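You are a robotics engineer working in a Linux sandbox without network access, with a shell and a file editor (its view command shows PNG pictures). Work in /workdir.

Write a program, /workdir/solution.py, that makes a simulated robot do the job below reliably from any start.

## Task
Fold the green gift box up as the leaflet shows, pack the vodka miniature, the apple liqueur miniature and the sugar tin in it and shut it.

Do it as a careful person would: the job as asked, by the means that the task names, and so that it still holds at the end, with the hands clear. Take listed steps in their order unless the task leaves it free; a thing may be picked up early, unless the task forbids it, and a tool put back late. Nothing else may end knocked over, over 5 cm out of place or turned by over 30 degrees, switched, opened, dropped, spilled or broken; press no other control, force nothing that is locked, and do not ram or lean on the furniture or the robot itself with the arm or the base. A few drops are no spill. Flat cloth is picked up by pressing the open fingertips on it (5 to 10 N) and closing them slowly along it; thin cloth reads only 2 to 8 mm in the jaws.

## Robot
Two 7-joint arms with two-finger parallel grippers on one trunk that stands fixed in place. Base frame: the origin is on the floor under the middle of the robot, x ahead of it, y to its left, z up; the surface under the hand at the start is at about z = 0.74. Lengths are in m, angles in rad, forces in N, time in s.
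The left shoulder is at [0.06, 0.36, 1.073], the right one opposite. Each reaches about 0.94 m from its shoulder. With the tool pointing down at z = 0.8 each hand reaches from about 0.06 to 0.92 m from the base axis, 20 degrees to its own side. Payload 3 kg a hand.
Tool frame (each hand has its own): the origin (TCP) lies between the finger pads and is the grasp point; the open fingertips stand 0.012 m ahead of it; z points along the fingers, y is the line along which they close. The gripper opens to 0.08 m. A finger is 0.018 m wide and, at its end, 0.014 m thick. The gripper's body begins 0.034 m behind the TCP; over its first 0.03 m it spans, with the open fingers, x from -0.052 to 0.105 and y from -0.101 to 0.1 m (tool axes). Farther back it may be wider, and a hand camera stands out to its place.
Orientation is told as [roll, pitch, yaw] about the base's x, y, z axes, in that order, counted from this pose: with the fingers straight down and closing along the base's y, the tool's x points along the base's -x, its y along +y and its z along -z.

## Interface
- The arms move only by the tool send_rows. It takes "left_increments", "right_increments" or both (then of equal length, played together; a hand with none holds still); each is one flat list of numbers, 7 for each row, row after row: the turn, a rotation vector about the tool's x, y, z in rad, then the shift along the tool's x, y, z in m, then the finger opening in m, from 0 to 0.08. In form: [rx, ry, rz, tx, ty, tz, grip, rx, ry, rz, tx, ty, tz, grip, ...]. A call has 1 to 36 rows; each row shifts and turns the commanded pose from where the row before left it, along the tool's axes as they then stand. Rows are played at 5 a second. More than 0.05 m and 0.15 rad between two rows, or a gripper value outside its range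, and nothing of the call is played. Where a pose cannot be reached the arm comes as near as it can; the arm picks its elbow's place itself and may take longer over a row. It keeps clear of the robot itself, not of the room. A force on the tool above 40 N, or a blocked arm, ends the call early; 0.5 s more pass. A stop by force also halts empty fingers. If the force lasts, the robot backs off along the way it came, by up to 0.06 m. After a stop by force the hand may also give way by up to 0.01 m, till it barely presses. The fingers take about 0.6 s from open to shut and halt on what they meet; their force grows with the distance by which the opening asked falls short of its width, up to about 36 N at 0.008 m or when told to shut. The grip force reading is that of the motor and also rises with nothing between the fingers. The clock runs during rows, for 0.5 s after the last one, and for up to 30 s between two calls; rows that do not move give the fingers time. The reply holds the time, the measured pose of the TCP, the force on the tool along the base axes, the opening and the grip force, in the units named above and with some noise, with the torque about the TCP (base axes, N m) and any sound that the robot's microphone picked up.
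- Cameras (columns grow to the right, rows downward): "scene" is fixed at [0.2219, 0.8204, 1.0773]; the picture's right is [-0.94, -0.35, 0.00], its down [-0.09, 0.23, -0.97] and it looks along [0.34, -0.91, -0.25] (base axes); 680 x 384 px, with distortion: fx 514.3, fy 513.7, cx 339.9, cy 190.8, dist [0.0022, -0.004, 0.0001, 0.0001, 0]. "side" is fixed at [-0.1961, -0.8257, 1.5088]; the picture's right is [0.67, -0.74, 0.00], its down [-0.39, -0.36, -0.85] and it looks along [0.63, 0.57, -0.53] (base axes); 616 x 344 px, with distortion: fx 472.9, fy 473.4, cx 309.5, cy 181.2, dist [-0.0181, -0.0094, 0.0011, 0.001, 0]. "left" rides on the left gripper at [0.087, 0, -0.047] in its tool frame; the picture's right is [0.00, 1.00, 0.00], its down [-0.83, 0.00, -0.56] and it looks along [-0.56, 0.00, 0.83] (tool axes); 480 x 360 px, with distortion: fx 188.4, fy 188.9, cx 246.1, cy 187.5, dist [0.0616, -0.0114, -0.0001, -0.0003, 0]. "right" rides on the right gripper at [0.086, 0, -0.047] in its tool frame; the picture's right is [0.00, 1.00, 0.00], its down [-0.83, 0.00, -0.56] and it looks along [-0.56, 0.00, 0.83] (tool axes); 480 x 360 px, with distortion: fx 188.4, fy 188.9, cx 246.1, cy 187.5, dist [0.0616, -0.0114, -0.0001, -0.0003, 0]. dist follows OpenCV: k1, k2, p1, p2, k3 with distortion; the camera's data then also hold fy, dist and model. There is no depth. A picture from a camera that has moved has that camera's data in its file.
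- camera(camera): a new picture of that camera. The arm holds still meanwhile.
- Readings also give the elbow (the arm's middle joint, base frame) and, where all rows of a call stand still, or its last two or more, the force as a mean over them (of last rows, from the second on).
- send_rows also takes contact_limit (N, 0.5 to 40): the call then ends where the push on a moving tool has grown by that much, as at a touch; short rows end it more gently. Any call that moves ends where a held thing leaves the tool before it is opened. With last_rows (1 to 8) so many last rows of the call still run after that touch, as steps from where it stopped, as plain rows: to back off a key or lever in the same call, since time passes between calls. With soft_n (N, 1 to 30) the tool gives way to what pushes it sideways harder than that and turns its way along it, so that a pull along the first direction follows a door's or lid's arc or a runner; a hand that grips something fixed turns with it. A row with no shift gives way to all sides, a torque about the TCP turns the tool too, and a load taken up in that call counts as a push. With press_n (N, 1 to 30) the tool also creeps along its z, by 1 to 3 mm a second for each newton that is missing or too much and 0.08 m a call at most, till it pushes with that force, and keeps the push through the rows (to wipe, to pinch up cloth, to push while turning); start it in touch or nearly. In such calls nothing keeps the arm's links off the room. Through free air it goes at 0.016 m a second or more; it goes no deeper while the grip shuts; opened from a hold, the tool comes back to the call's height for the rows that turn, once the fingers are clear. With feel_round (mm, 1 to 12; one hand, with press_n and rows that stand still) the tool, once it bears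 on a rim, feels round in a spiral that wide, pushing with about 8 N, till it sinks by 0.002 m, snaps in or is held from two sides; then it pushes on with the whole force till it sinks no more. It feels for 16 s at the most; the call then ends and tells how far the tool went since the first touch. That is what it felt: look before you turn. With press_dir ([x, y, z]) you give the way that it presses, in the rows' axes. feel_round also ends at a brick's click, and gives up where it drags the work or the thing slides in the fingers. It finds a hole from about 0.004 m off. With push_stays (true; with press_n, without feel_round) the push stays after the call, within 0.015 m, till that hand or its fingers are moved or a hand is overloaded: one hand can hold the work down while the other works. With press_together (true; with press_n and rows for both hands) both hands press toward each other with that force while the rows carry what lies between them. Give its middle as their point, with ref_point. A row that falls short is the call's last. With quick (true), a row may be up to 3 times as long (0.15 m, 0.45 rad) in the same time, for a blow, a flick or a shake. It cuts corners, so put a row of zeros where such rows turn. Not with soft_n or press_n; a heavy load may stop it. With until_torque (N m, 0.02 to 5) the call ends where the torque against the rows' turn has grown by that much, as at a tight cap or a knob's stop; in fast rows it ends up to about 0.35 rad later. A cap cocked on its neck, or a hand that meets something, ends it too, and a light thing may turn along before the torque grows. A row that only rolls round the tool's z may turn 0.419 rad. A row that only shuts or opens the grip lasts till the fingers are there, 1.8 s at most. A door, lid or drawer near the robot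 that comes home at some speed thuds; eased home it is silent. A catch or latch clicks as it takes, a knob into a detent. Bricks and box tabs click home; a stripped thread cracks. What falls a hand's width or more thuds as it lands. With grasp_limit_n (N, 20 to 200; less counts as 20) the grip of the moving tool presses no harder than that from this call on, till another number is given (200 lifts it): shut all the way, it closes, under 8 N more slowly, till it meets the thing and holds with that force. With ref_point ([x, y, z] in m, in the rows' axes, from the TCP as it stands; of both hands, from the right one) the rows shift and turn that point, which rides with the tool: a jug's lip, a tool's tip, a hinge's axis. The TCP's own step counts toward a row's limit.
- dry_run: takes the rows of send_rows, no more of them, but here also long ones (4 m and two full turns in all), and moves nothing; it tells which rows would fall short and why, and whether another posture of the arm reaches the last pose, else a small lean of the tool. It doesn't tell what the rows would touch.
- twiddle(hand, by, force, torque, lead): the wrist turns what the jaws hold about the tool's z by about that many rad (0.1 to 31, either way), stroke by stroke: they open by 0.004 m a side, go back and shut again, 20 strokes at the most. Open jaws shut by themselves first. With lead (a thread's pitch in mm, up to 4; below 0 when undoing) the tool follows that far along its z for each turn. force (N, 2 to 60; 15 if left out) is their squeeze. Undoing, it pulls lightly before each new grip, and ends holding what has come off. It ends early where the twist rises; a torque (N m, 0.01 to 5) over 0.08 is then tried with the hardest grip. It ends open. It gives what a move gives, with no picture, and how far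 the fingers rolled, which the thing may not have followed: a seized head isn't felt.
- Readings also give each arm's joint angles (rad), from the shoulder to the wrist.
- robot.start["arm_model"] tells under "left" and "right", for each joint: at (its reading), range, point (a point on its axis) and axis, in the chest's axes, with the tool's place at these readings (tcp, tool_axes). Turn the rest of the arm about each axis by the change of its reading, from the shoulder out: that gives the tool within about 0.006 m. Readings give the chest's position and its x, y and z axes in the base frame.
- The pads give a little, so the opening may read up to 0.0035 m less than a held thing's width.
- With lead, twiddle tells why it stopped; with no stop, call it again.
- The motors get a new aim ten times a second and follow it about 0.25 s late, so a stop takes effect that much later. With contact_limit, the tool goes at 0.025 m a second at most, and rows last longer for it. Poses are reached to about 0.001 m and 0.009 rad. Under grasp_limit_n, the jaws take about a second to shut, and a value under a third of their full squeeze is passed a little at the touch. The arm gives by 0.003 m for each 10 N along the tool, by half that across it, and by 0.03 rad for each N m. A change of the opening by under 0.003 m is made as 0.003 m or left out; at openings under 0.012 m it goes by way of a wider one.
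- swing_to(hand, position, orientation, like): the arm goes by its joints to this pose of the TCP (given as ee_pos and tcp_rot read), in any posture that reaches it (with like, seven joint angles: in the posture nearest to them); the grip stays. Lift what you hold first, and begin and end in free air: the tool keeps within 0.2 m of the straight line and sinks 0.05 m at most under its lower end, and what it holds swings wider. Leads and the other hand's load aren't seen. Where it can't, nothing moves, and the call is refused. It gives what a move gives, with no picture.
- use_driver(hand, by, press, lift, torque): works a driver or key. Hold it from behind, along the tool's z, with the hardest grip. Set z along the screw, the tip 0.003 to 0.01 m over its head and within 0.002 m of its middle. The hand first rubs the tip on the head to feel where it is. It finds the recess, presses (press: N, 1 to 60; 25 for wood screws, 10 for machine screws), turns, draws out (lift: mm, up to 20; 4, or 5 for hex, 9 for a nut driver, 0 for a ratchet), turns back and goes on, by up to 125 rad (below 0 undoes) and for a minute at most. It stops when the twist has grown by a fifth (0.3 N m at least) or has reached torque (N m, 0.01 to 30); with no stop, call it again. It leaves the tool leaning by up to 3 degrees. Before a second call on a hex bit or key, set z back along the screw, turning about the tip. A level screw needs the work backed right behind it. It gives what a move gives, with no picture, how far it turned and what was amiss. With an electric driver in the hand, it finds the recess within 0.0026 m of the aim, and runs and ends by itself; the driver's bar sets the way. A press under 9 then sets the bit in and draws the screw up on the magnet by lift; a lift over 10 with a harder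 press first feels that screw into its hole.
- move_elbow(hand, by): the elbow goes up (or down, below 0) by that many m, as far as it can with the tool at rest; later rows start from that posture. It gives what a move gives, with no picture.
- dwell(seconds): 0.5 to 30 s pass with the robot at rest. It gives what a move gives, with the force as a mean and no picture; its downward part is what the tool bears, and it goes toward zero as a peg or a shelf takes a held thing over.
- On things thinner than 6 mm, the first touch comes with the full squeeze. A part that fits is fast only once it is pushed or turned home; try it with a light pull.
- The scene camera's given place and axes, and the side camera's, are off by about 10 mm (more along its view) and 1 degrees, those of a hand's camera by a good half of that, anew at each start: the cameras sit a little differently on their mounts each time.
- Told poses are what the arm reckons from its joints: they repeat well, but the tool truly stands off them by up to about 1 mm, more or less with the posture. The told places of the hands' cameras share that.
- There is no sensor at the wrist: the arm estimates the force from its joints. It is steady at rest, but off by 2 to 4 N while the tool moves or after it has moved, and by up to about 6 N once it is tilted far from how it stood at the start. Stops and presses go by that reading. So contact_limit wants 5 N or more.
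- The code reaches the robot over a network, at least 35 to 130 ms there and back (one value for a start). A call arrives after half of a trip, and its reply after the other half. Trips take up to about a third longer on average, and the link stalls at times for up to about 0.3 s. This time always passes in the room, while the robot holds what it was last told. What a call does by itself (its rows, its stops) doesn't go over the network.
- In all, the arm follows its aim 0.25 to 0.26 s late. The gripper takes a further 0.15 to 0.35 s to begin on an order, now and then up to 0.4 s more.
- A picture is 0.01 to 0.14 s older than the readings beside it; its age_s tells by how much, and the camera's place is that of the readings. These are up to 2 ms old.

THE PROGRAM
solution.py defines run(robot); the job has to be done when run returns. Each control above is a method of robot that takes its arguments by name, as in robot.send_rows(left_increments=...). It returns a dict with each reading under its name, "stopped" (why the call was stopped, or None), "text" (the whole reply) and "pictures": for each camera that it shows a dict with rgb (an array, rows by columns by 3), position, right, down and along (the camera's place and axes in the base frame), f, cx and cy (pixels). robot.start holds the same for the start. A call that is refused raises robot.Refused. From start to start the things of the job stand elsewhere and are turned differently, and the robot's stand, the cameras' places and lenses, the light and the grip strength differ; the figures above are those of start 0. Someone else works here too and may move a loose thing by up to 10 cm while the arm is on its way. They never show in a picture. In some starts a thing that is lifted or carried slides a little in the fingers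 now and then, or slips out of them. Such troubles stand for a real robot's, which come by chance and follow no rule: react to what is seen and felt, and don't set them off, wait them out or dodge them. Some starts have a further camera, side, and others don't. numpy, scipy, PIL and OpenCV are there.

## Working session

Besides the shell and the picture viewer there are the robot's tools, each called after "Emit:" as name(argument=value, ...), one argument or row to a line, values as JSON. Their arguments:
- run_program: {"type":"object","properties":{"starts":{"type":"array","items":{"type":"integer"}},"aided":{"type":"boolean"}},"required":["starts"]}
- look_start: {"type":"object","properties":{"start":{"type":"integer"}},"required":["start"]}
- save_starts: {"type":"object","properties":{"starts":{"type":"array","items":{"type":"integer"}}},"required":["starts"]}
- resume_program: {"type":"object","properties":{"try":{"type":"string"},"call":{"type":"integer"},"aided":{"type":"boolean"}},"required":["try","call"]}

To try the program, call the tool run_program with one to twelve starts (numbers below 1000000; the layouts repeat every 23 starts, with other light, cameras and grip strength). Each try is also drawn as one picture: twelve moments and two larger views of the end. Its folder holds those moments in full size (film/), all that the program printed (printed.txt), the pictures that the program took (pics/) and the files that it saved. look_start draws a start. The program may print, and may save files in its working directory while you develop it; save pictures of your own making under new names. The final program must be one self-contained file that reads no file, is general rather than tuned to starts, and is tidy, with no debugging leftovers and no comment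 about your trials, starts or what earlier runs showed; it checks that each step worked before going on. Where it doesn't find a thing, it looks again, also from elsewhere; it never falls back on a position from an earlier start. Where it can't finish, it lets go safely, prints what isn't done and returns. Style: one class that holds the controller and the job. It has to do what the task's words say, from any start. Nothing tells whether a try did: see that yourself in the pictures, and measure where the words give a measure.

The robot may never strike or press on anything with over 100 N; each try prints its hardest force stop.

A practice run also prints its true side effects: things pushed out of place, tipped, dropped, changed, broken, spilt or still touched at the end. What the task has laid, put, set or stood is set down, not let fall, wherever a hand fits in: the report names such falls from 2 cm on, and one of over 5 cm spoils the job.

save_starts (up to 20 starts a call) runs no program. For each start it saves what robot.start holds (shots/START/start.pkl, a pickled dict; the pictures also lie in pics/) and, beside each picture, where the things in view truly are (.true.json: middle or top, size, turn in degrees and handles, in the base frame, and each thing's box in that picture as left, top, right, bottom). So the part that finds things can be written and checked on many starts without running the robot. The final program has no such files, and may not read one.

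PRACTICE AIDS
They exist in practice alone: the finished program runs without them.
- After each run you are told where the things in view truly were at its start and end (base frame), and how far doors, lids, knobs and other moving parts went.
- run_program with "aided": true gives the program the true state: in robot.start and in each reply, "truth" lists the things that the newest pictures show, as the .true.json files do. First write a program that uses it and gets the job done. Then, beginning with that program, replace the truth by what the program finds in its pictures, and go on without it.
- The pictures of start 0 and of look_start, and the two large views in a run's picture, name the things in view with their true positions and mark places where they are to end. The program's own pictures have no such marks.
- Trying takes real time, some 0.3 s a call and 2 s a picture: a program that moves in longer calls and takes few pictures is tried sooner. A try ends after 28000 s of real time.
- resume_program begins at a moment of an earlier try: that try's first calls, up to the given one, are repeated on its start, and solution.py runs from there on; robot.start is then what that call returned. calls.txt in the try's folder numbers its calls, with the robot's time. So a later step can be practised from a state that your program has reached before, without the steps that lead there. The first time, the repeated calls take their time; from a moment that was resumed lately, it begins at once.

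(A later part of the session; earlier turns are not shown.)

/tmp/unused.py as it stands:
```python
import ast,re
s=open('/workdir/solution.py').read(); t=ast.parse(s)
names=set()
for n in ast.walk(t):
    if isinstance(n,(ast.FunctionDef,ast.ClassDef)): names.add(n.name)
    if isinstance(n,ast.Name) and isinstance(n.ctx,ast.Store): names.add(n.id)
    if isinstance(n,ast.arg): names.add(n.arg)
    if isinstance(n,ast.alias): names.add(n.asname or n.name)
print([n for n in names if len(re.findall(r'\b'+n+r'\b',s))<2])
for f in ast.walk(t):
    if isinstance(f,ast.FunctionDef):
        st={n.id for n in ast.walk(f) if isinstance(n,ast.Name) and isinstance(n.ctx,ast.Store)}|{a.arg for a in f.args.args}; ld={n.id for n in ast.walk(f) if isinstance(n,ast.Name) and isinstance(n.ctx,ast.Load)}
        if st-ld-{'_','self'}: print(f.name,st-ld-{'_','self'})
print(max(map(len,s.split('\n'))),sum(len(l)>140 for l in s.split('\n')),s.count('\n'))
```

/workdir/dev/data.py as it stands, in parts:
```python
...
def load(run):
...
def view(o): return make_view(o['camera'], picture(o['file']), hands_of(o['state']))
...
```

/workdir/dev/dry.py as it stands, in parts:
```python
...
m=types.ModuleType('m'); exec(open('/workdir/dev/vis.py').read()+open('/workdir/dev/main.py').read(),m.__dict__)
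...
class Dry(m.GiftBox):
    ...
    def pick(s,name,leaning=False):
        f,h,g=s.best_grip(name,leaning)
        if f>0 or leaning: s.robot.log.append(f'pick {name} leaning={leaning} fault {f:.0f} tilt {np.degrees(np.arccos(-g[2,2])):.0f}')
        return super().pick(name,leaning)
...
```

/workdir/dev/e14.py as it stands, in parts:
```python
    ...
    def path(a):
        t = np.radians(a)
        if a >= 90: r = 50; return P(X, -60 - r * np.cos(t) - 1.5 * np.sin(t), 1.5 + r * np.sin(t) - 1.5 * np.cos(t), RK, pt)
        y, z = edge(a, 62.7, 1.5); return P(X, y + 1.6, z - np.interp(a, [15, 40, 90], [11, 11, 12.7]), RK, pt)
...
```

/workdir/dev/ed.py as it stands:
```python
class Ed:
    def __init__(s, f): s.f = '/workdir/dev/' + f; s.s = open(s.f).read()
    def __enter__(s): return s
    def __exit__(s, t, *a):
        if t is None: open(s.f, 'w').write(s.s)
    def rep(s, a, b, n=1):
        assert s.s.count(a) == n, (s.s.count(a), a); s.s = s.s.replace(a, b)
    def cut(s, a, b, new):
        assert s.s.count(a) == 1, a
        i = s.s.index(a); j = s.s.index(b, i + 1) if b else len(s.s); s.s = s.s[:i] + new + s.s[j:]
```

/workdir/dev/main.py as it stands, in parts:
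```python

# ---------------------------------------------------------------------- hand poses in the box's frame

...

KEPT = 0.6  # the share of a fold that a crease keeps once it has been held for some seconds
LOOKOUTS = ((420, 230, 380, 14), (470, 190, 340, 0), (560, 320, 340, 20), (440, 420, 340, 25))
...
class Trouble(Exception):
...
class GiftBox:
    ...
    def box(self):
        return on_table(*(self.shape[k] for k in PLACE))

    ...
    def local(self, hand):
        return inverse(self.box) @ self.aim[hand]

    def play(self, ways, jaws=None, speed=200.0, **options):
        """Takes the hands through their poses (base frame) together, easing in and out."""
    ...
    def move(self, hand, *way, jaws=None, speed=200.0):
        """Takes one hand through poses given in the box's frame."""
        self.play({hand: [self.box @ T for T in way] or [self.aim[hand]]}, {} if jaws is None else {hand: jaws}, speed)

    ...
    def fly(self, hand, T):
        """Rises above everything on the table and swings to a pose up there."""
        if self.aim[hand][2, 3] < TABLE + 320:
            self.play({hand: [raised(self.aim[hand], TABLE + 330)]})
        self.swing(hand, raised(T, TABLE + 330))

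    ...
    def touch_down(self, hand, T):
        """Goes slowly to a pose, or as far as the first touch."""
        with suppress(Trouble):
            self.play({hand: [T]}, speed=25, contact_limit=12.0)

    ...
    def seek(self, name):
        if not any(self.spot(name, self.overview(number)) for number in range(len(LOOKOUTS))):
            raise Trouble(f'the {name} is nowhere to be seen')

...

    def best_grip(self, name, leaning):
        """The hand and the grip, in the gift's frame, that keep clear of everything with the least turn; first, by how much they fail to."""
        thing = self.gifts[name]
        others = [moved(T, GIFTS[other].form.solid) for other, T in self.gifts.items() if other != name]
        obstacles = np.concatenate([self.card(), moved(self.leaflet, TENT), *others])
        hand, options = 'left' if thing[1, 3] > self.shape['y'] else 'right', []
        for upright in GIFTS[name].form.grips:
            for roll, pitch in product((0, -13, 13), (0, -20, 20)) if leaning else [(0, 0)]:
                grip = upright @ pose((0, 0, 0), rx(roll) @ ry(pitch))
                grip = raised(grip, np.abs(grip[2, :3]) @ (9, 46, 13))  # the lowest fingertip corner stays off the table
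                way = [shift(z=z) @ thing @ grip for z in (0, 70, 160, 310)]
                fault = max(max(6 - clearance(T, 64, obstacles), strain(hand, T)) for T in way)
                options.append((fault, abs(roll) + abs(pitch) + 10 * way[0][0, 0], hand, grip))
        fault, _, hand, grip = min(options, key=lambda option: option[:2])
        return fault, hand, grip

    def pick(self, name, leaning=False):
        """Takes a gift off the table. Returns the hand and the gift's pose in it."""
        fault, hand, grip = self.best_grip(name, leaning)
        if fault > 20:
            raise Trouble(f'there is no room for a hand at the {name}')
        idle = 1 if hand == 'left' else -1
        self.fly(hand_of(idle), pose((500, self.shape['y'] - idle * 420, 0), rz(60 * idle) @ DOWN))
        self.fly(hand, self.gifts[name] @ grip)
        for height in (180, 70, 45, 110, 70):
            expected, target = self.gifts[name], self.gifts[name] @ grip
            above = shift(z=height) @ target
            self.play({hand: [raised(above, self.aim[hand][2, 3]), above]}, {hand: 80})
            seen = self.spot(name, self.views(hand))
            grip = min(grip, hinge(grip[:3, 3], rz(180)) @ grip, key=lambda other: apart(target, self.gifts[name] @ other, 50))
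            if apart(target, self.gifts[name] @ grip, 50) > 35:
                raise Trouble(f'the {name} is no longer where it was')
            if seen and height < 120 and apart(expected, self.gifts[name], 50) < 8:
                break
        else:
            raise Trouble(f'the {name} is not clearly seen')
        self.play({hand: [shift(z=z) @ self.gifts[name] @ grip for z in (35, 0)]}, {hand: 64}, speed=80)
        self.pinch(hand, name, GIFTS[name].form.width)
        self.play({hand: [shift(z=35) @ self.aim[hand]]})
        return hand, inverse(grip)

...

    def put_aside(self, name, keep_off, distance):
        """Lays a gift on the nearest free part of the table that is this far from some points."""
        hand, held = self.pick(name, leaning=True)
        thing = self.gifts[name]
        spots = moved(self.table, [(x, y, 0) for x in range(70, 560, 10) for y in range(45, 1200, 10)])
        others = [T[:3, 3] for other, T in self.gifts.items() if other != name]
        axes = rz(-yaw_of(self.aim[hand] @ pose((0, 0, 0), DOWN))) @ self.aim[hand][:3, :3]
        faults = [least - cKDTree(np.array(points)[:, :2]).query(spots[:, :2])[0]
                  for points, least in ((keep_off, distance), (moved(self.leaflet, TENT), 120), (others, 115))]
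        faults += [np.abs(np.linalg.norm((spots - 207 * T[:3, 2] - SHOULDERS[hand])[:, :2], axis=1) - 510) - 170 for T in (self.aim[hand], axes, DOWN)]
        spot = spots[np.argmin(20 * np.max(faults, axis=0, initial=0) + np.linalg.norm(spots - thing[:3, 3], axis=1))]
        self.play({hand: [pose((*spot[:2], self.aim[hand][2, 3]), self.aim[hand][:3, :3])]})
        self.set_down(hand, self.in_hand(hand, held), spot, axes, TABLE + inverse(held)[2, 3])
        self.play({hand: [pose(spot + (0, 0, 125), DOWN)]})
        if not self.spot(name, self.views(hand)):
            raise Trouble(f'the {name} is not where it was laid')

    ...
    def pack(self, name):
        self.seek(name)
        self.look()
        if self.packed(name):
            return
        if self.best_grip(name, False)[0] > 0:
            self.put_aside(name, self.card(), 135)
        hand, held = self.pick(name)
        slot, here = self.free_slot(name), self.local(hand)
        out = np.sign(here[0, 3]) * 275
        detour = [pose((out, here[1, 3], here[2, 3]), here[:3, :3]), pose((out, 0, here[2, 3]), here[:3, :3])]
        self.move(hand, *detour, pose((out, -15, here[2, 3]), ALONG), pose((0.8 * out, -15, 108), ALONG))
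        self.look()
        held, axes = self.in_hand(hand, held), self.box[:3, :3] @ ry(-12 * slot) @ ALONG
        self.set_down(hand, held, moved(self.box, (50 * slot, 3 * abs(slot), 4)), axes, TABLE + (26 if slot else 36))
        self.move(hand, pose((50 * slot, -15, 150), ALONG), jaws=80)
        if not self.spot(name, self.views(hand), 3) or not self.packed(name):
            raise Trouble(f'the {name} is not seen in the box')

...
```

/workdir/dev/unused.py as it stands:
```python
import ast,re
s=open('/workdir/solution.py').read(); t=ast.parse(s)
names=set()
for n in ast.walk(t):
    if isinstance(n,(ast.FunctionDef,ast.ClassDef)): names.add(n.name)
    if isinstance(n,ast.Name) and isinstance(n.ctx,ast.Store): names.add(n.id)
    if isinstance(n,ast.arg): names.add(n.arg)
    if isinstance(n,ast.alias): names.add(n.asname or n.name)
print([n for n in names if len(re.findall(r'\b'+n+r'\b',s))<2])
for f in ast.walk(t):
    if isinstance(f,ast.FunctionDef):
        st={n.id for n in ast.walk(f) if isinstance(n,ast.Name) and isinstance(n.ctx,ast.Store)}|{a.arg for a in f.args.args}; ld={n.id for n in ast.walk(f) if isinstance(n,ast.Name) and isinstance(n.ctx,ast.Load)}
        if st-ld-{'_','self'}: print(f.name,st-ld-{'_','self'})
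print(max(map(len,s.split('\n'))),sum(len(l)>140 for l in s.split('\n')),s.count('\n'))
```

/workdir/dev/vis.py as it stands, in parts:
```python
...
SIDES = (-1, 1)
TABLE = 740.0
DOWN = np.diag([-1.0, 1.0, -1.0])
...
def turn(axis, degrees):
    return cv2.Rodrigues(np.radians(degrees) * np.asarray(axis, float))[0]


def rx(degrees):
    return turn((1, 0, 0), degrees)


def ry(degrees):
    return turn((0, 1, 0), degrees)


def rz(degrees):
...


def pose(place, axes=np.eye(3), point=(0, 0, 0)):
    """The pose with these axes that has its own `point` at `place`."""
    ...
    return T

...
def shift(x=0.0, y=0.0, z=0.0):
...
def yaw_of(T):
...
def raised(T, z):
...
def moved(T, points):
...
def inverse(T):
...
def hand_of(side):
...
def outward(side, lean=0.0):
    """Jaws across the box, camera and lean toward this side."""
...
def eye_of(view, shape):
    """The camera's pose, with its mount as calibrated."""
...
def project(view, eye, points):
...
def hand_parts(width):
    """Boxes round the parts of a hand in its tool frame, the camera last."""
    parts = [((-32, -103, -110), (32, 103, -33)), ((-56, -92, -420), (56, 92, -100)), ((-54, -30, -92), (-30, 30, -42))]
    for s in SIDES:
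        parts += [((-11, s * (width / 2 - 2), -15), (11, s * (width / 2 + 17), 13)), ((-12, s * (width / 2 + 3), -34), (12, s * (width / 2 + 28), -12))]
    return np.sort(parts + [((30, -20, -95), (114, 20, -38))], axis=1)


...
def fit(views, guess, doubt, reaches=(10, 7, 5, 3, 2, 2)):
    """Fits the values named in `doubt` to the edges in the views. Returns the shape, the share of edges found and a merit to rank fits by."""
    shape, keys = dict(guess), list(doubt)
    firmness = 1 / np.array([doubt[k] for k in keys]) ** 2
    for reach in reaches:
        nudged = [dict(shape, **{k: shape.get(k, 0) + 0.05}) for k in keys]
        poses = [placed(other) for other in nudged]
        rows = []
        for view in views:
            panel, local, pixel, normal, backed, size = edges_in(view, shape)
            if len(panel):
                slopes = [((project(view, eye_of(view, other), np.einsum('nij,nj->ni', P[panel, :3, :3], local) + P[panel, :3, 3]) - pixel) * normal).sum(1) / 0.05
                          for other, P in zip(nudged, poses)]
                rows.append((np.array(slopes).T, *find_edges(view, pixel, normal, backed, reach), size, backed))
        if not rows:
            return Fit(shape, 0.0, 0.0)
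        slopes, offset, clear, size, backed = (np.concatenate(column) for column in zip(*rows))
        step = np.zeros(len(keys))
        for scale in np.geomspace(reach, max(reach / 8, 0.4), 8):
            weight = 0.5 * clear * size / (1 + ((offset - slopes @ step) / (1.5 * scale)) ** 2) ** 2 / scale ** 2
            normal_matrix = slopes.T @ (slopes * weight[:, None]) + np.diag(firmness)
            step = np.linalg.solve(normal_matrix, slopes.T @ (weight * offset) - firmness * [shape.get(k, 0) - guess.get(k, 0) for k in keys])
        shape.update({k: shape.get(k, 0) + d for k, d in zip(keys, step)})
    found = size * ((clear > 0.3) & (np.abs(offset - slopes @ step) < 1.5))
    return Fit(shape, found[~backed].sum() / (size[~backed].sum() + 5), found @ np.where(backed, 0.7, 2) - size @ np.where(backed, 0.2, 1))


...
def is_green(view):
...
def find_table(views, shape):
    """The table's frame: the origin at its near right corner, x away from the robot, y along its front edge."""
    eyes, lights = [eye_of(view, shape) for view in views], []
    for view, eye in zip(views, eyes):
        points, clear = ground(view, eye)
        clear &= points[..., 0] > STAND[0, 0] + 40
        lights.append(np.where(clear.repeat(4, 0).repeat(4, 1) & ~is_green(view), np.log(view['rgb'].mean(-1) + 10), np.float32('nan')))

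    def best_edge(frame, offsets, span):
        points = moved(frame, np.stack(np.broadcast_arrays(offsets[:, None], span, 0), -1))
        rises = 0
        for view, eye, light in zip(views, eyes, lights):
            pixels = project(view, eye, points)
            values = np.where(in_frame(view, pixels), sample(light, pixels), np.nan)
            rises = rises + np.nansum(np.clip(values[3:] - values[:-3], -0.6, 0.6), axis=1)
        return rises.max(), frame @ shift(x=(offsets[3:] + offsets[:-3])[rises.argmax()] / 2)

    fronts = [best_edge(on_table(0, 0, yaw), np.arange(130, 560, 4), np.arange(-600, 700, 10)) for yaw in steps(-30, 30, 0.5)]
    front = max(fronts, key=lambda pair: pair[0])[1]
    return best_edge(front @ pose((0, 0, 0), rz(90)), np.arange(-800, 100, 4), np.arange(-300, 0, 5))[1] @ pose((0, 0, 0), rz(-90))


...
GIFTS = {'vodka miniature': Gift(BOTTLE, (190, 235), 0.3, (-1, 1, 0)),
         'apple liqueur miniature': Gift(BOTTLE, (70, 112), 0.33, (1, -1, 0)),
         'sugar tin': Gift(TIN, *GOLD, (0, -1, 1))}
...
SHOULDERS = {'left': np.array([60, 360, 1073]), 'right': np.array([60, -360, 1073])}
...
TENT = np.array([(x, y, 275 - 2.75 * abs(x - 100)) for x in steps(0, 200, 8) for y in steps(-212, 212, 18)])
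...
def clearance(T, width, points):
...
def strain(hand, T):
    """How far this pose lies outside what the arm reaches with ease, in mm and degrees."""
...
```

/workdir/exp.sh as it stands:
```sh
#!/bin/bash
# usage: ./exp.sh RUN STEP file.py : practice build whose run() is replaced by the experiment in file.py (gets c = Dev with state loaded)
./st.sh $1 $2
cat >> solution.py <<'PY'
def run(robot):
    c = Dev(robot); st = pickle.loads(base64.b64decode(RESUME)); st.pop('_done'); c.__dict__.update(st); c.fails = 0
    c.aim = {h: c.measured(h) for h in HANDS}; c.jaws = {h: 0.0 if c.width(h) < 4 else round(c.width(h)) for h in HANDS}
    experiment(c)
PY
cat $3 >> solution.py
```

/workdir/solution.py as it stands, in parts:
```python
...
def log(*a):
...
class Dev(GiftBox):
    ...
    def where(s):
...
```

```bash
cd /workdir && grep "passed its limit" runs/083_start219/log.txt | cut -c1-130; cd dev && python3 - <<'EOF'
from ed import Ed
src=open('main.py').read()
a=src.index("    def best_grip(self, name, leaning):"); b=src.index("        for height in (180, 70, 45, 110, 70):")
new='''    def best_hold(self, name, holds, jaws=64):
        """The hand, and that of these poses in the gift's frame, that keep clear of everything with the least lean and turn; first, by how much they fail to."""
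        def rating(hold):
            way = [shift(z=z) @ self.gifts[name] @ hold for z in (0, 70, 160, 310)]
            return max(max(3 * (6 - clearance(T, jaws, obstacles)), strain(hand, T)) for T in way), 6 * np.hypot(*hold[2, :2]) + way[0][0, 0]

        others = [moved(T, GIFTS[other].form.solid) for other, T in self.gifts.items() if other != name]
        obstacles = np.concatenate([self.card(), moved(self.leaflet, TENT), *others])
        hand = 'left' if self.gifts[name][1, 3] > self.shape['y'] else 'right'
        best = min(holds, key=rating)
        return rating(best)[0], hand, best

    def come_over(self, name, holds, jaws=64):
        """Brings a hand high above a gift and the other one out of its way. Returns that hand and its pose on the gift."""
        fault, hand, hold = self.best_hold(name, holds, jaws)
        if fault > 20:
            raise Trouble(f'there is no room for a hand at the {name}')
        idle = 1 if hand == 'left' else -1
        self.fly(hand_of(idle), pose((500, self.shape['y'] - idle * 420, 0), rz(60 * idle) @ DOWN))
        self.fly(hand, self.gifts[name] @ hold)
        return hand, hold

    def pick(self, name, leaning=False):
        """Takes a gift off the table. Returns the hand and the gift's pose in it."""
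        hand, grip = self.come_over(name, grips_on(name, leaning))
'''
src=src[:a]+new+src[b:]
a=src.index("    def put_aside(self"); b=src.index("        self.play({hand: [pose((*spot[:2], self.aim[hand][2, 3])")
new='''    def free_spot(self, name, hand, keep_off, distance, *turns):
        """The nearest place for a gift that is this far from some points, clear of the other things and in reach of the hand turned in these ways."""
        spots = moved(self.table, [(x, y, 0) for x in range(70, 560, 10) for y in range(45, 1200, 10)])
        others = [T[:3, 3] for other, T in self.gifts.items() if other != name]
        faults = [least - cKDTree(np.array(points)[:, :2]).query(spots[:, :2])[0]
                  for points, least in ((keep_off, distance), (moved(self.leaflet, TENT), 120), (others, 115))]
        faults += [np.abs(np.linalg.norm((spots - 207 * T[:3, 2] - SHOULDERS[hand])[:, :2], axis=1) - 510) - 170 for T in (DOWN, *turns)]
        return spots[np.argmin(20 * np.max(faults, axis=0, initial=0) + np.linalg.norm(spots - self.gifts[name][:3, 3], axis=1))]

    def draw_out(self, name):
        """Slides a gift that lies too near the box for any grip away from it, under the corner of a fingertip."""
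        hand, press = self.come_over(name, [pose((0, 0, 16.5), rz(yaw) @ outward(1, 20) @ rx(4), (9, 14, 12)) for yaw in range(0, 360, 10)], 0)
        start, middle, card = self.gifts[name] @ press, self.gifts[name][:2, 3], self.card()
        gap, nearest = cKDTree(card).query((*middle, TABLE))
        end = shift(*(middle - card[nearest, :2]) * (110 / gap - 1)) @ start
        self.play({hand: [shift(z=15) @ start]}, {hand: 0})
        self.touch_down(hand, start)
        self.play({hand: [end]}, speed=50)
        self.seek(name)

    def put_aside(self, name, keep_off, distance):
        hand, held = self.pick(name, leaning=True)
        axes = rz(-yaw_of(self.aim[hand] @ pose((0, 0, 0), DOWN))) @ self.aim[hand][:3, :3]
        spot = self.free_spot(name, hand, keep_off, distance, self.aim[hand], axes)
'''
src=src[:a]+new+src[b:]
open('main.py','w').write(src)
with Ed('main.py') as e:
    e.rep("""        if self.best_grip(name, False)[0] > 0:
""","""        if self.best_hold(name, grips_on(name, True))[0] > 10:
            self.draw_out(name)
        if self.best_hold(name, grips_on(name, False))[0] > 0:
""")
    e.rep('''KEPT = 0.6''','''def grips_on(name, leaning):
    """The grips on a gift in its own frame, each with its lowest fingertip corner just off the table or higher."""
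    leans = product((0, -13, 13), (0, -20, 20)) if leaning else [(0, 0)]
    grips = [grip @ pose((0, 0, 0), rx(roll) @ ry(pitch)) for roll, pitch in leans for grip in GIFTS[name].form.grips]
    return [raised(grip, np.abs(grip[2, :3]) @ (9, 46, 13)) for grip in grips]


KEPT = 0.6''')
    e.rep("hand poses in the box's frame","hand poses, in the box's frame unless said otherwise")
with Ed('dry.py') as e:
    e.rep("s.best_grip(name,leaning)","s.best_hold(name,m.grips_on(name,leaning))")
EOF
sed -n '/def free_spot/,/def in_box/p' main.py
```

```text
#332 pack/put_aside/pick l [-420.   42.  330.] w=79.8 F=[2 0 1] r [138.  -9.  69.] w=63.7 F=[-1 -1  3] stopped in row 5 (right han
#348 pack/put_aside/pick l [-420.   39.  330.] w=79.8 F=[1 1 0] r [140. -11.  68.] w=63.7 F=[0 0 0] stopped in row 5 (right hand):
#364 pack/put_aside/pick l [-420.   40.  330.] w=79.8 F=[1 1 0] r [139.  -8.  67.] w=64.0 F=[-1 -1  1] stopped in row 5 (right han
#380 pack/put_aside/pick l [-420.   42.  330.] w=79.8 F=[ 1 -1  0] r [140.  -9.  68.] w=63.7 F=[1 0 6] stopped in row 5 (right han
#396 pack/put_aside/pick l [-420.   43.  330.] w=79.8 F=[1 0 0] r [140. -11.  68.] w=63.7 F=[0 0 5] stopped in row 5 (right hand):
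    def free_spot(self, name, hand, keep_off, distance, *turns):
        """The nearest place for a gift that is this far from some points, clear of the other things and in reach of the hand turned in these ways."""
        spots = moved(self.table, [(x, y, 0) for x in range(70, 560, 10) for y in range(45, 1200, 10)])
        others = [T[:3, 3] for other, T in self.gifts.items() if other != name]
        faults = [least - cKDTree(np.array(points)[:, :2]).query(spots[:, :2])[0]
                  for points, least in ((keep_off, distance), (moved(self.leaflet, TENT), 120), (others, 115))]
        faults += [np.abs(np.linalg.norm((spots - 207 * T[:3, 2] - SHOULDERS[hand])[:, :2], axis=1) - 510) - 170 for T in (DOWN, *turns)]
        return spots[np.argmin(20 * np.max(faults, axis=0, initial=0) + np.linalg.norm(spots - self.gifts[name][:3, 3], axis=1))]

    def draw_out(self, name):
        """Slides a gift that lies too near the box for any grip away from it, under the corner of a fingertip."""
        hand, press = self.come_over(name, [pose((0, 0, 16.5), rz(yaw) @ outward(1, 20) @ rx(4), (9, 14, 12)) for yaw in range(0, 360, 10)], 0)
        start, middle, card = self.gifts[name] @ press, self.gifts[name][:2, 3], self.card()
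        gap, nearest = cKDTree(card).query((*middle, TABLE))
        end = shift(*(middle - card[nearest, :2]) * (110 / gap - 1)) @ start
        self.play({hand: [shift(z=15) @ start]}, {hand: 0})
        self.touch_down(hand, start)
        self.play({hand: [end]}, speed=50)
        self.seek(name)

    def put_aside(self, name, keep_off, distance):
        hand, held = self.pick(name, leaning=True)
        axes = rz(-yaw_of(self.aim[hand] @ pose((0, 0, 0), DOWN))) @ self.aim[hand][:3, :3]
        spot = self.free_spot(name, hand, keep_off, distance, self.aim[hand], axes)
        self.play({hand: [pose((*spot[:2], self.aim[hand][2, 3]), self.aim[hand][:3, :3])]})
        self.set_down(hand, self.in_hand(hand, held), spot, axes, TABLE + inverse(held)[2, 3])
        self.play({hand: [pose(spot + (0, 0, 125), DOWN)]})
        if not self.spot(name, self.views(hand)):
            raise Trouble(f'the {name} is not where it was laid')

    def in_box(self, name):
```

```bash
cd /workdir/dev && python3 - <<'EOF'
from ed import Ed
src=open('main.py').read()
a=src.index("    def free_spot(self"); b=src.index("        self.play({hand: [pose((*spot[:2], self.aim[hand][2, 3])")
new='''    def draw_out(self, name):
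        """Slides a gift that lies too near the box for any grip off to the side, under the corner of a fingertip."""
        top = (0, 0, GIFTS[name].form.solid[:, 2].max() - 3.5)
        hand, press = self.come_over(name, [pose(top, rz(yaw) @ outward(1, 20) @ rx(4), (9, 14, 12)) for yaw in range(0, 360, 10)], 0)
        start = inverse(self.box) @ self.gifts[name] @ press
        self.move(hand, shift(z=35) @ start, jaws=0)
        self.touch_down(hand, self.box @ start)
        self.move(hand, shift(x=np.sign(start[0, 3]) * 235 - start[0, 3]) @ self.local(hand), speed=50)
        self.seek(name)

    def put_aside(self, name, keep_off, distance):
        """Lays a gift on the nearest free part of the table that is this far from some points."""
        hand, held = self.pick(name, leaning=True)
        spots = moved(self.table, [(x, y, 0) for x in range(70, 560, 10) for y in range(45, 1200, 10)])
        others = [T[:3, 3] for other, T in self.gifts.items() if other != name]
        axes = rz(-yaw_of(self.aim[hand] @ pose((0, 0, 0), DOWN))) @ self.aim[hand][:3, :3]
        faults = [least - cKDTree(np.array(points)[:, :2]).query(spots[:, :2])[0]
                  for points, least in ((keep_off, distance), (moved(self.leaflet, TENT), 120), (others, 115))]
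        faults += [np.abs(np.linalg.norm((spots - 207 * T[:3, 2] - SHOULDERS[hand])[:, :2], axis=1) - 510) - 170 for T in (self.aim[hand], axes, DOWN)]
        spot = spots[np.argmin(20 * np.max(faults, axis=0, initial=0) + np.linalg.norm(spots - self.gifts[name][:3, 3], axis=1))]
'''
open('main.py','w').write(src[:a]+new+src[b:])
with Ed('main.py') as e:
    e.rep("for z in (0, 70, 160, 310)]","for z in (0, 35, 70, 160, 310)]")
EOF
cd ..; (python3 dev/dry.py 0 3 10 > /tmp/d1.txt 2>&1 & python3 dev/dry.py 13 20 21 > /tmp/d2.txt 2>&1; wait); cat /tmp/d1.txt /tmp/d2.txt | sed -E 's/dev[0-9]+ [lr] \[[^]]*\]//g'
cat > /tmp/holds.py <<'EOF'
import sys,pickle,time; sys.path.insert(0,'/workdir/dev')
import numpy as np; from dry import m
c=m.GiftBox.__new__(m.GiftBox); st=pickle.load(open('/workdir/runs/080_start219/after_6.pkl','rb')); c.__dict__.update(st)
for name in ('vodka miniature','sugar tin'):
  for y in (-50,-10,30):
    print(name[:5],y,end=': ')
    for x in (127,140,155,170,185,200,215):
        g=dict(st['gifts']); g[name]=c.box@m.shift(x,y); c.gifts=g; t=time.time()
        P=[m.pose((0,0,16.5), m.rz(yaw) @ m.outward(1, 20) @ m.rx(4), (9, 14, 12)) for yaw in range(0, 360, 10)]
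        print(x,[round(c.best_hold(name,h,j)[0]) for h,j in ((m.grips_on(name,0),64),(m.grips_on(name,1),64),(P,0))],end=' ')
    print(round(time.time()-t,1))
EOF
python3 /tmp/holds.py
```

```text
The box is folded, packed and shut.
0 calls 330 t 670 [518. 112. -93.]      sugar tin leaning=True fault 0 tilt 0          
The box is folded, packed and shut.
3 calls 343 t 689 [462.  68. -87.]      sugar tin leaning=True fault 0 tilt 0   pry_front[0, 11, 40]  vodka miniature leaning=True fault 0 tilt 20 
The box is folded, packed and shut.
10 calls 334 t 674 [470. 108. -87.]      sugar tin leaning=True fault 0 tilt 0        
The box is folded, packed and shut.
13 calls 322 t 645 [518.  80. -90.]      sugar tin leaning=True fault 0 tilt 0       
The box is folded, packed and shut.
20 calls 346 t 710 [478.  38. -87.]      sugar tin leaning=True fault 0 tilt 0  pry_front[0, 11, 40]   
The box is folded, packed and shut.
21 calls 317 t 651 [470.  10. -90.]      pry_front[0, 11, 40]  vodka miniature leaning=True fault 0 tilt 13 
vodka -50: 127 [63, 35, 6] 140 [63, 44, 0] 155 [63, 32, 0] 170 [63, 0, 0] 185 [63, 0, 0] 200 [42, 0, 0] 215 [0, 0, 0] 0.3
vodka -10: 127 [63, 28, 36] 140 [63, 46, 15] 155 [63, 24, 1] 170 [63, 0, 0] 185 [63, 0, 0] 200 [42, 0, 0] 215 [0, 0, 0] 0.3
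vodka 30: 127 [63, 48, 56] 140 [63, 45, 47] 155 [63, 35, 37] 170 [63, 26, 18] 185 [63, 19, 0] 200 [51, 12, 0] 215 [51, 0, 0] 0.3
sugar -50: 127 [43, 4, 6] 140 [21, 0, 0] 155 [21, 0, 0] 170 [0, 0, 0] 185 [0, 0, 0] 200 [0, 0, 0] 215 [0, 0, 0] 1.2
sugar -10: 127 [48, 28, 36] 140 [48, 21, 15] 155 [48, 0, 1] 170 [25, 0, 0] 185 [0, 0, 0] 200 [0, 0, 0] 215 [0, 0, 0] 1.2
sugar 30: 127 [67, 43, 56] 140 [67, 41, 47] 155 [64, 16, 37] 170 [48, 0, 18] 185 [27, 0, 0] 200 [0, 0, 0] 215 [0, 0, 0] 1.3
```

```bash
cd /workdir && sed -i 's/m.outward(1, 20) @ m.rx(4), (9, 14, 12)/m.outward(1, -35) @ m.rx(4), (-9, 14, 12)/' /tmp/holds.py && python3 /tmp/holds.py | head -3; sed -i 's/outward(1, -35)/outward(1, -45)/' /tmp/holds.py && python3 /tmp/holds.py | head -3; python3 - <<'EOF'
import sys; sys.path.insert(0,'/workdir/dev')
from vis import *
A=outward(1,-40)@rx(4)
print([(x,y,round((A@(x,y,12))[2],1)) for x in (-9,9) for y in (-14,14)])
EOF
```

```text
vodka -50: 127 [63, 35, 20] 140 [63, 44, 13] 155 [63, 32, 10] 170 [63, 0, 0] 185 [63, 0, 0] 200 [42, 0, 0] 215 [0, 0, 0] 0.3
vodka -10: 127 [63, 28, 50] 140 [63, 46, 40] 155 [63, 24, 30] 170 [63, 0, 20] 185 [63, 0, 19] 200 [42, 0, 10] 215 [0, 0, 0] 0.3
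vodka 30: 127 [63, 48, 50] 140 [63, 45, 40] 155 [63, 35, 30] 170 [63, 26, 18] 185 [63, 19, 6] 200 [51, 12, 0] 215 [51, 0, 0] 0.2
vodka -50: 127 [63, 35, 20] 140 [63, 44, 10] 155 [63, 32, 0] 170 [63, 0, 0] 185 [63, 0, 0] 200 [42, 0, 0] 215 [0, 0, 0] 0.2
vodka -10: 127 [63, 28, 40] 140 [63, 46, 30] 155 [63, 24, 27] 170 [63, 0, 20] 185 [63, 0, 10] 200 [42, 0, 4] 215 [0, 0, 0] 0.2
vodka 30: 127 [63, 48, 41] 140 [63, 45, 30] 155 [63, 35, 20] 170 [63, 26, 10] 185 [63, 19, 0] 200 [51, 12, 0] 215 [51, 0, 0] 0.2
[(-9, -14, np.float64(-14.2)), (-9, 14, np.float64(-15.7)), (9, -14, np.float64(-2.6)), (9, 14, np.float64(-4.1))]
```

```bash
cd /workdir && sed -i 's/^DROPS = .*/DROPS = (148, 140, 132)/' dev/z5.py; ./exp.sh 080_start219 6 dev/z5.py
```

```text
resume 080_start219 call 220
```

Emit:
resume_program(
  try="080_start219",
  call=219,
  aided=true,
)

```text
start 219: the program ran to its end; ended at 804 s after 196 calls; force stops 0; side effects: mini liqueur was dropped, not set down; apple liqueur miniature was let fall 8 cm into its place; picture: runs/084_start219/film.png
truly, at the start (base frame, m): green gift box middle [0.398, -0.053, 0.741], turned -109.0 degrees; vodka miniature middle [0.39, -0.343, 0.75], turned 102.0 degrees; green gift box inside top [0.401, -0.054, 0.743], turned -109.0 degrees; apple liqueur miniature middle [0.567, -0.289, 0.75], turned -26.0 degrees; sugar tin middle [0.634, 0.282, 0.749], turned -133.0 degrees; green gift box left outer wall middle [0.441, 0.075, 0.741], turned to 0.0 degrees (shut 90.0, open 0.0); green gift box left front ear middle [0.352, 0.097, 0.741], turned to -0.0 degrees (shut 90.0, open 0.0); green gift box left wall top middle [0.453, 0.108, 0.741], turned to 0.0 degrees (shut 90.0, open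 0.0); green gift box right lid wing middle [0.536, -0.222, 0.741], turned to 0.0 degrees (shut 90.0, open 0.0); green gift box right back ear middle [0.443, -0.203, 0.741], turned to 0.0 degrees (shut 90.0, open 0.0); green gift box left inner wall middle [0.464, 0.14, 0.741], turned to 0.0 degrees (shut 90.0, open 0.0); green gift box left back ear middle [0.526, 0.038, 0.741], turned to 0.0 degrees (shut 90.0, open 0.0); green gift box front wall middle [0.31, -0.023, 0.741], turned to 0.0 degrees (shut 90.0, open 0.0); green gift box back wall middle [0.486, -0.083, 0.741], turned to -0.0 degrees (shut 90.0, open 0.0); green gift box right inner wall middle [0.332, -0.246, 0.741], turned to 0.0 degrees (shut 90.0, open 0.0); green gift box right wall top middle [0.343, -0.214, 0.741], turned to 0.0 degrees (shut 90.0, open 0.0)
truly, at the end (base frame, m): green gift box middle [0.463, 0.049, 0.741], turned -91.0 degrees; vodka miniature middle [0.465, 0.098, 0.753], turned 89.0 degrees; green gift box inside top [0.467, 0.049, 0.743], turned -91.0 degrees; apple liqueur miniature middle [0.454, -0.092, 0.75], turned -88.0 degrees; sugar tin middle [0.464, 0.047, 0.752], turned -136.0 degrees; green gift box lid middle [0.526, 0.048, 0.864], turned to -0.0 degrees (shut 90.0, open 0.0); green gift box tuck flap middle [0.526, 0.048, 0.952], turned to 0.0 degrees (shut 90.0, open 0.0); green gift box front wall middle [0.402, 0.05, 0.773], turned to 90.2 degrees (shut 90.0, open 0.0); green gift box right wall top middle [0.461, -0.051, 0.805], turned to 87.1 degrees (shut 90.0, open 0.0); green gift box left wall top middle [0.465, 0.149, 0.805], turned to 88.7 degrees (shut 90.0, open 0.0); green gift box back wall middle [0.525, 0.048, 0.773], turned to 89.5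 degrees (shut 90.0, open 0.0); green gift box right lid wing middle [0.524, -0.068, 0.865], turned to 0.1 degrees (shut 90.0, open 0.0); green gift box left lid wing middle [0.527, 0.163, 0.865], turned to 0.2 degrees (shut 90.0, open 0.0); green gift box right inner wall middle [0.461, -0.048, 0.774], turned to 92.3 degrees (shut 90.0, open 0.0); green gift box left inner wall middle [0.465, 0.145, 0.774], turned to 90.7 degrees (shut 90.0, open 0.0); green gift box right outer wall middle [0.461, -0.055, 0.773], turned to 89.6 degrees (shut 90.0, open 0.0)
truly, parts that move: green gift box left outer wall turns from 90 (shut) to 0 (open) degrees: 0 at the start, 0 to 89.6 on the way, 89.6 at the end; green gift box left front ear turns from 90 (shut) to 0 (open) degrees: -0 at the start, -0 to 89.5 on the way, 89.5 at the end; green gift box left wall top turns from 90 (shut) to 0 (open) degrees: 0 at the start, 0 to 88.7 on the way, 88.7 at the end; green gift box right lid wing turns from 90 (shut) to 0 (open) degrees: 0 at the start, 0 to 0.1 on the way, 0.1 at the end; green gift box right back ear turns from 90 (shut) to 0 (open) degrees: 0 at the start, 0 to 89.5 on the way, 89.5 at the end; green gift box left inner wall turns from 90 (shut) to 0 (open) degrees: 0 at the start, 0 to 90.7 on the way, 90.7 at the end; green gift box left back ear turns from 90 (shut) to 0 (open) degrees: 0 at the start, 0 to 89.5 on the way, 89.5 at the end; green gift box front wall turns from 90 (shut) to 0 (open) degrees: 0 at the start, 0 to 90.2 on the way, 90.2 at the end
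Could not vodka miniature: dropped on purpose
  (call 244)
vodka miniature True
Could not apple liqueur miniature: dropped on purpose
  (call 307)
Could not apple liqueur miniature: there is no room for a hand at the apple liqueur miniature
  (call 318)
Could not apple liqueur miniature: there is no room for a hand at the apple liqueur miniature
  (call 324)
Could not apple liqueur miniature: there is no room for a hand at the apple liqueur miniature
  (call 330)
Could not apple liqueur miniature: there is no room for a hand at the apple liqueur miniature
  (call 336)
Could not apple liqueur miniature: there is no room for a hand at the apple liqueur miniature
  (call 342)
apple liqueur miniature False
Could not sugar tin: dropped on purpose
  (call 363)
Could not sugar tin: there is no room for a hand at the sugar tin
  (call 374)
Could not sugar tin: there is no room for a hand at the sugar tin
  (call 380)
sugar tin True
```

```bash
cd /workdir && grep -E "draw_out|SPOT|LOOK" runs/084_start219/log.txt | sed -E 's/l \[-42[^F]*F=\[[^]]*\]//; s/array//g' | cut -c1-150 | awk 'NR>=6' | head -62
```

```text
#253 SPOT vodka (([ 448.1, -115.5]), 99) (([ 448., -116.,  750.]), 97.0, 0)
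#255 LOOK pack/look 0.87 0.1s d=[-0.2 -0.5  0.1] rt=86.9+3.1
#258 pack/draw_out  r [161.   2.  66.] w=0.0 F=[-1  1  3] 
#259 pack/draw_out/touch_down  r [161.   2.  35.] w=0.0 F=[2 0 8] 
#260 pack/draw_out  r [234.   2.  35.] w=0.0 F=[-3 -1  7] 
#264 draw_out/seek/overview l [-146.    6.  340.] w=79.8 F=[0 1 0] r [234.  11. 340.] w=79.4 F=[0 0 0] 
#266 SPOT vodka (([ 446.3, -190.5]), 95) (([ 447., -190.,  750.]), 97.0, 0)
#270 SPOT vodka (([ 448.2, -190. ]), 97) (([ 447., -190.,  750.]), 97.0, 0)
#272 SPOT vodka (([ 446.5, -190. ]), 97) (([ 447., -190.,  750.]), 97.0, 0)
#278 LOOK pack/look 0.88 0.1s d=[-0.   1.1  0.2] rt=86.9+3.1
#285 SPOT vodka (([464.7,  94.6]), 89) (([463.,  95., 753.]), 89.0, 0)
#290 SPOT apple (([ 566.8, -292.3]), -24) (([ 567., -289.,  750.]), -26.0, 0)
#292 LOOK pack/look 0.86 0.1s d=[-0.5 -0.2  0. ] rt=86.9+3.1
#296 SPOT apple (([ 567.1, -288.7]), -26) (([ 567., -289.,  750.]), -26.0, 0)
#298 SPOT apple (([ 566.4, -288.9]), -26) (([ 567., -289.,  750.]), -26.0, 0)
#304 LOOK pack/look 0.84 0.1s d=[-0.3  1.   0.3] rt=86.9+3.1
#316 SPOT apple (([454.2, -89.9]), -87) (([454., -92., 750.]), -88.0, 0)
#318 LOOK pack/look 0.74 0.1s d=[-0.3 -0.3 -0.2] rt=87.1+2.9
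#322 SPOT apple (([453.7, -89.9]), -88) (([454., -92., 750.]), -88.0, 0)
#324 LOOK pack/look 0.69 0.1s d=[ 0.9 -1.1 -0.2] rt=87.1+2.9
#328 SPOT apple (([454. , -88.9]), -90) (([454., -92., 750.]), -88.0, 0)
#330 LOOK pack/look 0.59 0.4s d=[-2.1 -1.4 -0.6]
#334 SPOT apple (([455.3, -89.5]), -88) (([454., -92., 750.]), -88.0, 0)
#336 LOOK pack/look 0.78 0.1s d=[-0.3 -0.3 -0.2] rt=87.1+2.9
#340 SPOT apple (([453.9, -91.3]), -88) (([454., -92., 750.]), -88.0, 0)
#342 LOOK pack/look 0.72 0.1s d=[-0.1 -0.2 -0.3] rt=87.1+2.9
#346 SPOT sugar (([637.2, 279.1]), 0) (([634., 282., 749.]), -133.0, 0)
#348 LOOK pack/look 0.79 0.1s d=[-0.4 -0.4 -0.3] rt=87.1+2.9
#352 SPOT sugar (([637. , 281.2]), 0) (([634., 282., 749.]), -133.0, 0)
#354 SPOT sugar (([636.8, 281.6]), 0) (([634., 282., 749.]), -133.0, 0)
#360 LOOK pack/look 0.77 0.1s d=[ 1.  -2.  -0.3] rt=87.1+2.9
#372 SPOT sugar (([456.6, 182.1]), 0) (([456., 184., 749.]), -134.0, 0)
#374 LOOK pack/look 0.75 0.1s d=[0.1 0.2 0. ] rt=87.1+2.9
#378 SPOT sugar (([456.4, 180.1]), 0) (([456., 184., 749.]), -134.0, 0)
#380 LOOK pack/look 0.59 0.3s d=[ 1.3 -0.4  0.1] rt=87.1+2.9
#384 SPOT sugar (([455.9, 182.8]), 0) (([456., 184., 749.]), -134.0, 0)
#386 LOOK pack/look 0.52 0.3s d=[-1.6 -0.2  0. ]
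#389 pack/draw_out l [-123.  -17.   66.] w=0.0 F=[ 1 -2  1] r [419.  46. 330.] w=79.4 F=[-2  1 -1] 
#390 pack/draw_out/touch_down l [-123.  -17.   35.] w=0.0 F=[-2 -1 10] r [419.  46. 330.] w=79.4 F=[-2  1 -1] 
#391 pack/draw_out l [-233.  -17.   35.] w=0.0 F=[ 4 -2 11] r [420.  46. 330.] w=79.4 F=[-1  2 -1] 
#395 draw_out/seek/overview l [-371.  -28.  340.] w=79.4 F=[ 1  0 -1] r [469. -12. 340.] w=79.4 F=[-4  2  3] 
#397 SPOT sugar (([457.6, 296.4]), 0) (([458., 296., 749.]), -134.0, 0)
#401 SPOT sugar False (([458., 296., 749.]), -134.0, 0)
#403 SPOT sugar (([460.4, 295.6]), 0) (([458., 296., 749.]), -134.0, 0)
#409 LOOK pack/look 0.75 0.1s d=[ 1.2 -1.7  0.1] rt=87.1+2.9
#416 SPOT sugar (([470.5,  47.5]), 0) (([464.,  47., 752.]), -136.0, 0)
```

```bash
cd /workdir && cat > dev/slots.py <<'EOF'
import sys; sys.path.insert(0,'/workdir/dev')
from data import *
for d in [d for a in sys.argv[1:] for d in sorted(glob.glob('/workdir/runs/'+a))]:
    run=d.split('/')[-1]; last={}
    try: O=load(run)
    except Exception: continue
    for o in O:
        if 'true' not in o: continue
        for name in GIFTS:
            t=o['truth'].get(name)
            if t and t['at']==o['n'] and o['by'].endswith('pack'):
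                p=moved(inverse(o['true']),np.array(t['centre'])*1e3)
                if abs(p[0])<90 and p[2]<30: last.setdefault(name[:1],[]).append(f"{p[0]:.0f}"+(f"(z{p[2]:.0f} t{t['tilt']})" if t['tilt']>1 else ''))
    if last: print(run[:3]+run[9:],*[k+':'+','.join(v) for k,v in last.items()],end=' | ')
EOF
python3 dev/slots.py '074*' '075*' '081*' '083*' '084*'; echo; grep -h "LOOK pack" runs/075*/log.txt | awk 'NR%2==0' | grep -o "d=\[[^]]*\]" | tr '\n' ' '
```

```text
074100 v:-50,-50,-50 a:48,48 s:1 | 074101 v:-49,-49,-49 a:49,49 s:1 | 074102 v:-50,-50,-50 a:49,49 s:1 | 074104 v:-46,-46,-46 a:48,48 s:1 | 074105 v:-48,-48,-48 a:48,48 s:0 | 074106 v:-49,-49,-49 a:49,49 s:1 | 074107 v:-50,-50,-50 a:48,48 s:0 | 075108 v:-49,-49,-49 a:49,49 s:1 | 075110 v:-49,-49,-49 a:48,48 s:1 | 075111 v:-50,-50,-50 a:48,48 s:1 | 075119 v:-48,-48 a:48 | 075122 v:-49,-49,-49 a:49,49 s:2 | 075124 v:-50,-50,-50 a:49,49 s:0 | 075126 v:-50,-50,-50 a:48,48 s:1 | 081219 v:-50,-50,-50 a:48,48 s:1 | 083219 v:-50,-50 s:2 | 084219 v:-50,-49 s:2 | 
d=[ 0.6  0.8 -0.3] d=[ 0.7  0.7 -0.1] d=[ 0.8 -1.3  0. ] d=[ 0.4  1.1 -0.2] d=[0.4 0.4 0.3] d=[ 1.  -0.8 -0. ] d=[ 0.8  1.1 -0. ] d=[0.6 1.  0.1] d=[ 0.3 -0.7  0.1] d=[0.7 0.5 0.2] d=[ 0.7 -0.   0.3] d=[0.7 1.3 0.2] d=[ 0.  -0.  -0.2] d=[ 0.6 -0.7 -0.1] d=[ 0.4 -0.9 -0.1] d=[ 0.5 -0.9 -0.2] d=[-0.7 -1.5 -0.6] d=[-0.7 -1.  -0.5] d=[-0.4 -0.9 -0.5] d=[ 0.4  0.5 -0.2] d=[ 1.   0.2 -0.1] d=[ 0.9  0.1 -0.1] 
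```

```bash
cd /workdir/dev && python3 - <<'EOF'
from ed import Ed
with Ed('main.py') as e:
    e.rep("""        top = (0, 0, GIFTS[name].form.solid[:, 2].max() - 3.5)
        hand, press = self.come_over(name, [pose(top, rz(yaw) @ outward(1, 20) @ rx(4), (9, 14, 12)) for yaw in range(0, 360, 10)], 0)
""","""        top = GIFTS[name].form.solid[:, 2].max()
        presses = [pose((6, -6 * s, top - 3.5), outward(1, 20) @ rx(4 * s), (9, 14 * s, 12)) for s in SIDES]
        hand, press = self.come_over(name, [pose((0, 0, 0), rz(yaw)) @ T for T in presses for yaw in range(0, 360, 10)], 0)
""")
EOF
cd ..; python3 - <<'EOF'
s=open('/tmp/holds.py').read()
import re
s=re.sub(r"        P=\[.*\n","        P=[m.pose((0,0,0),m.rz(yaw))@m.pose((6,-6*s,16.5), m.outward(1, 20) @ m.rx(4*s), (9, 14*s, 12)) for s in (-1,1) for yaw in range(0, 360, 10)]\n",s)
open('/tmp/holds.py','w').write(s)
EOF
python3 /tmp/holds.py | head -3; ./st.sh final; python3 dev/unused.py; python3 dev/dry.py 11 | sed -E 's/dev[0-9]+ [lr] \[[^]]*\]//g' | cut -c1-400; awk '{ if (length($0) > 150) print FILENAME": "FNR": "length($0) }' solution.py; cp solution.py dev/solution_085.py; cp dev/main.py dev/main_v8.py; cp dev/vis.py dev/vis_v8.py
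```

```text
vodka -50: 127 [63, 35, 0] 140 [63, 44, 0] 155 [63, 32, 0] 170 [63, 0, 0] 185 [63, 0, 0] 200 [42, 0, 0] 215 [0, 0, 0] 0.5
vodka -10: 127 [63, 28, 15] 140 [63, 46, 0] 155 [63, 24, 0] 170 [63, 0, 0] 185 [63, 0, 0] 200 [42, 0, 0] 215 [0, 0, 0] 0.5
vodka 30: 127 [63, 48, 36] 140 [63, 45, 23] 155 [63, 35, 13] 170 [63, 26, 0] 185 [63, 19, 0] 200 [51, 12, 0] 215 [51, 0, 0] 0.5
['__init__']
163 19 1485
The box is folded, packed and shut.
11 calls 302 t 619 [390. 202. -93.]      pry_front {'right stand': 125} pry_front {'right stand': 126} overbend_front {'right stand': 121} hold_front {'left shoulder': 293} hover {'left shoulder': 294} overbend_front_ear {'left shoulder': 294}         
solution.py: 227: 152
solution.py: 311: 163
solution.py: 418: 151
solution.py: 1000: 155
solution.py: 1218: 161
solution.py: 1297: 151
solution.py: 1429: 156
```

```bash
cd /workdir/dev && python3 - <<'EOF'
from ed import Ed
with Ed('vis.py') as e:
    e.rep("""        parts += [((-11, s * (width / 2 - 2), -15), (11, s * (width / 2 + 17), 13)), ((-12, s * (width / 2 + 3), -34), (12, s * (width / 2 + 28), -12))]
""","""        parts += [((-11, s * (width / 2 - 2), -15), (11, s * (width / 2 + 17), 13)),
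                  ((-12, s * (width / 2 + 3), -34), (12, s * (width / 2 + 28), -12))]
""")
    e.rep("""                slopes = [((project(view, eye_of(view, other), np.einsum('nij,nj->ni', P[panel, :3, :3], local) + P[panel, :3, 3]) - pixel) * normal).sum(1) / 0.05
                          for other, P in zip(nudged, poses)]
""","""                worlds = [np.einsum('nij,nj->ni', P[panel, :3, :3], local) + P[panel, :3, 3] for P in poses]
                slopes = [((project(view, eye_of(view, other), world) - pixel) * normal).sum(1) / 0.05 for other, world in zip(nudged, worlds)]
""")
    e.rep("""        lights.append(np.where(clear.repeat(4, 0).repeat(4, 1) & ~is_green(view), np.log(view['rgb'].mean(-1) + 10), np.float32('nan')))
""","""        lights.append(np.where(clear.repeat(4, 0).repeat(4, 1) & ~is_green(view), np.log(view['rgb'].mean(-1) + 10), np.float32('nan')))
""")
with Ed('main.py') as e:
    e.rep('''"""The hand, and that of these poses in the gift's frame, that keep clear of everything with the least lean and turn; first, by how much they fail to."""''',
          '''"""Of these poses in the gift's frame, the one that keeps clear of everything with the least lean and turn.
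        Returns by how much it fails to, the hand and the pose."""''')
EOF
cd ..; ./st.sh final; awk '{ if (length($0) > 150) print FNR": "$0 }' solution.py
```

```text
419:                     result = best(fit(views, {**start, **{k: rival.shape[k] for k in changed}}, doubt, (5, 3, 2, 2)) for start in (guess, rival.shape))
1001:         self.play({'left': [self.box @ press(z) for z in (90, 8)], 'right': [self.box @ shift(z=z) @ ready for z in (100, 10)]}, {'left': 80, 'right': 44})
1299:         faults += [np.abs(np.linalg.norm((spots - 207 * T[:3, 2] - SHOULDERS[hand])[:, :2], axis=1) - 510) - 170 for T in (self.aim[hand], axes, DOWN)]
1431:         self.move('right', *[self.on_lid(entered + more, tilt, width) for more, tilt, width in handover], jaws=[width for *_, width in handover], speed=120)
```

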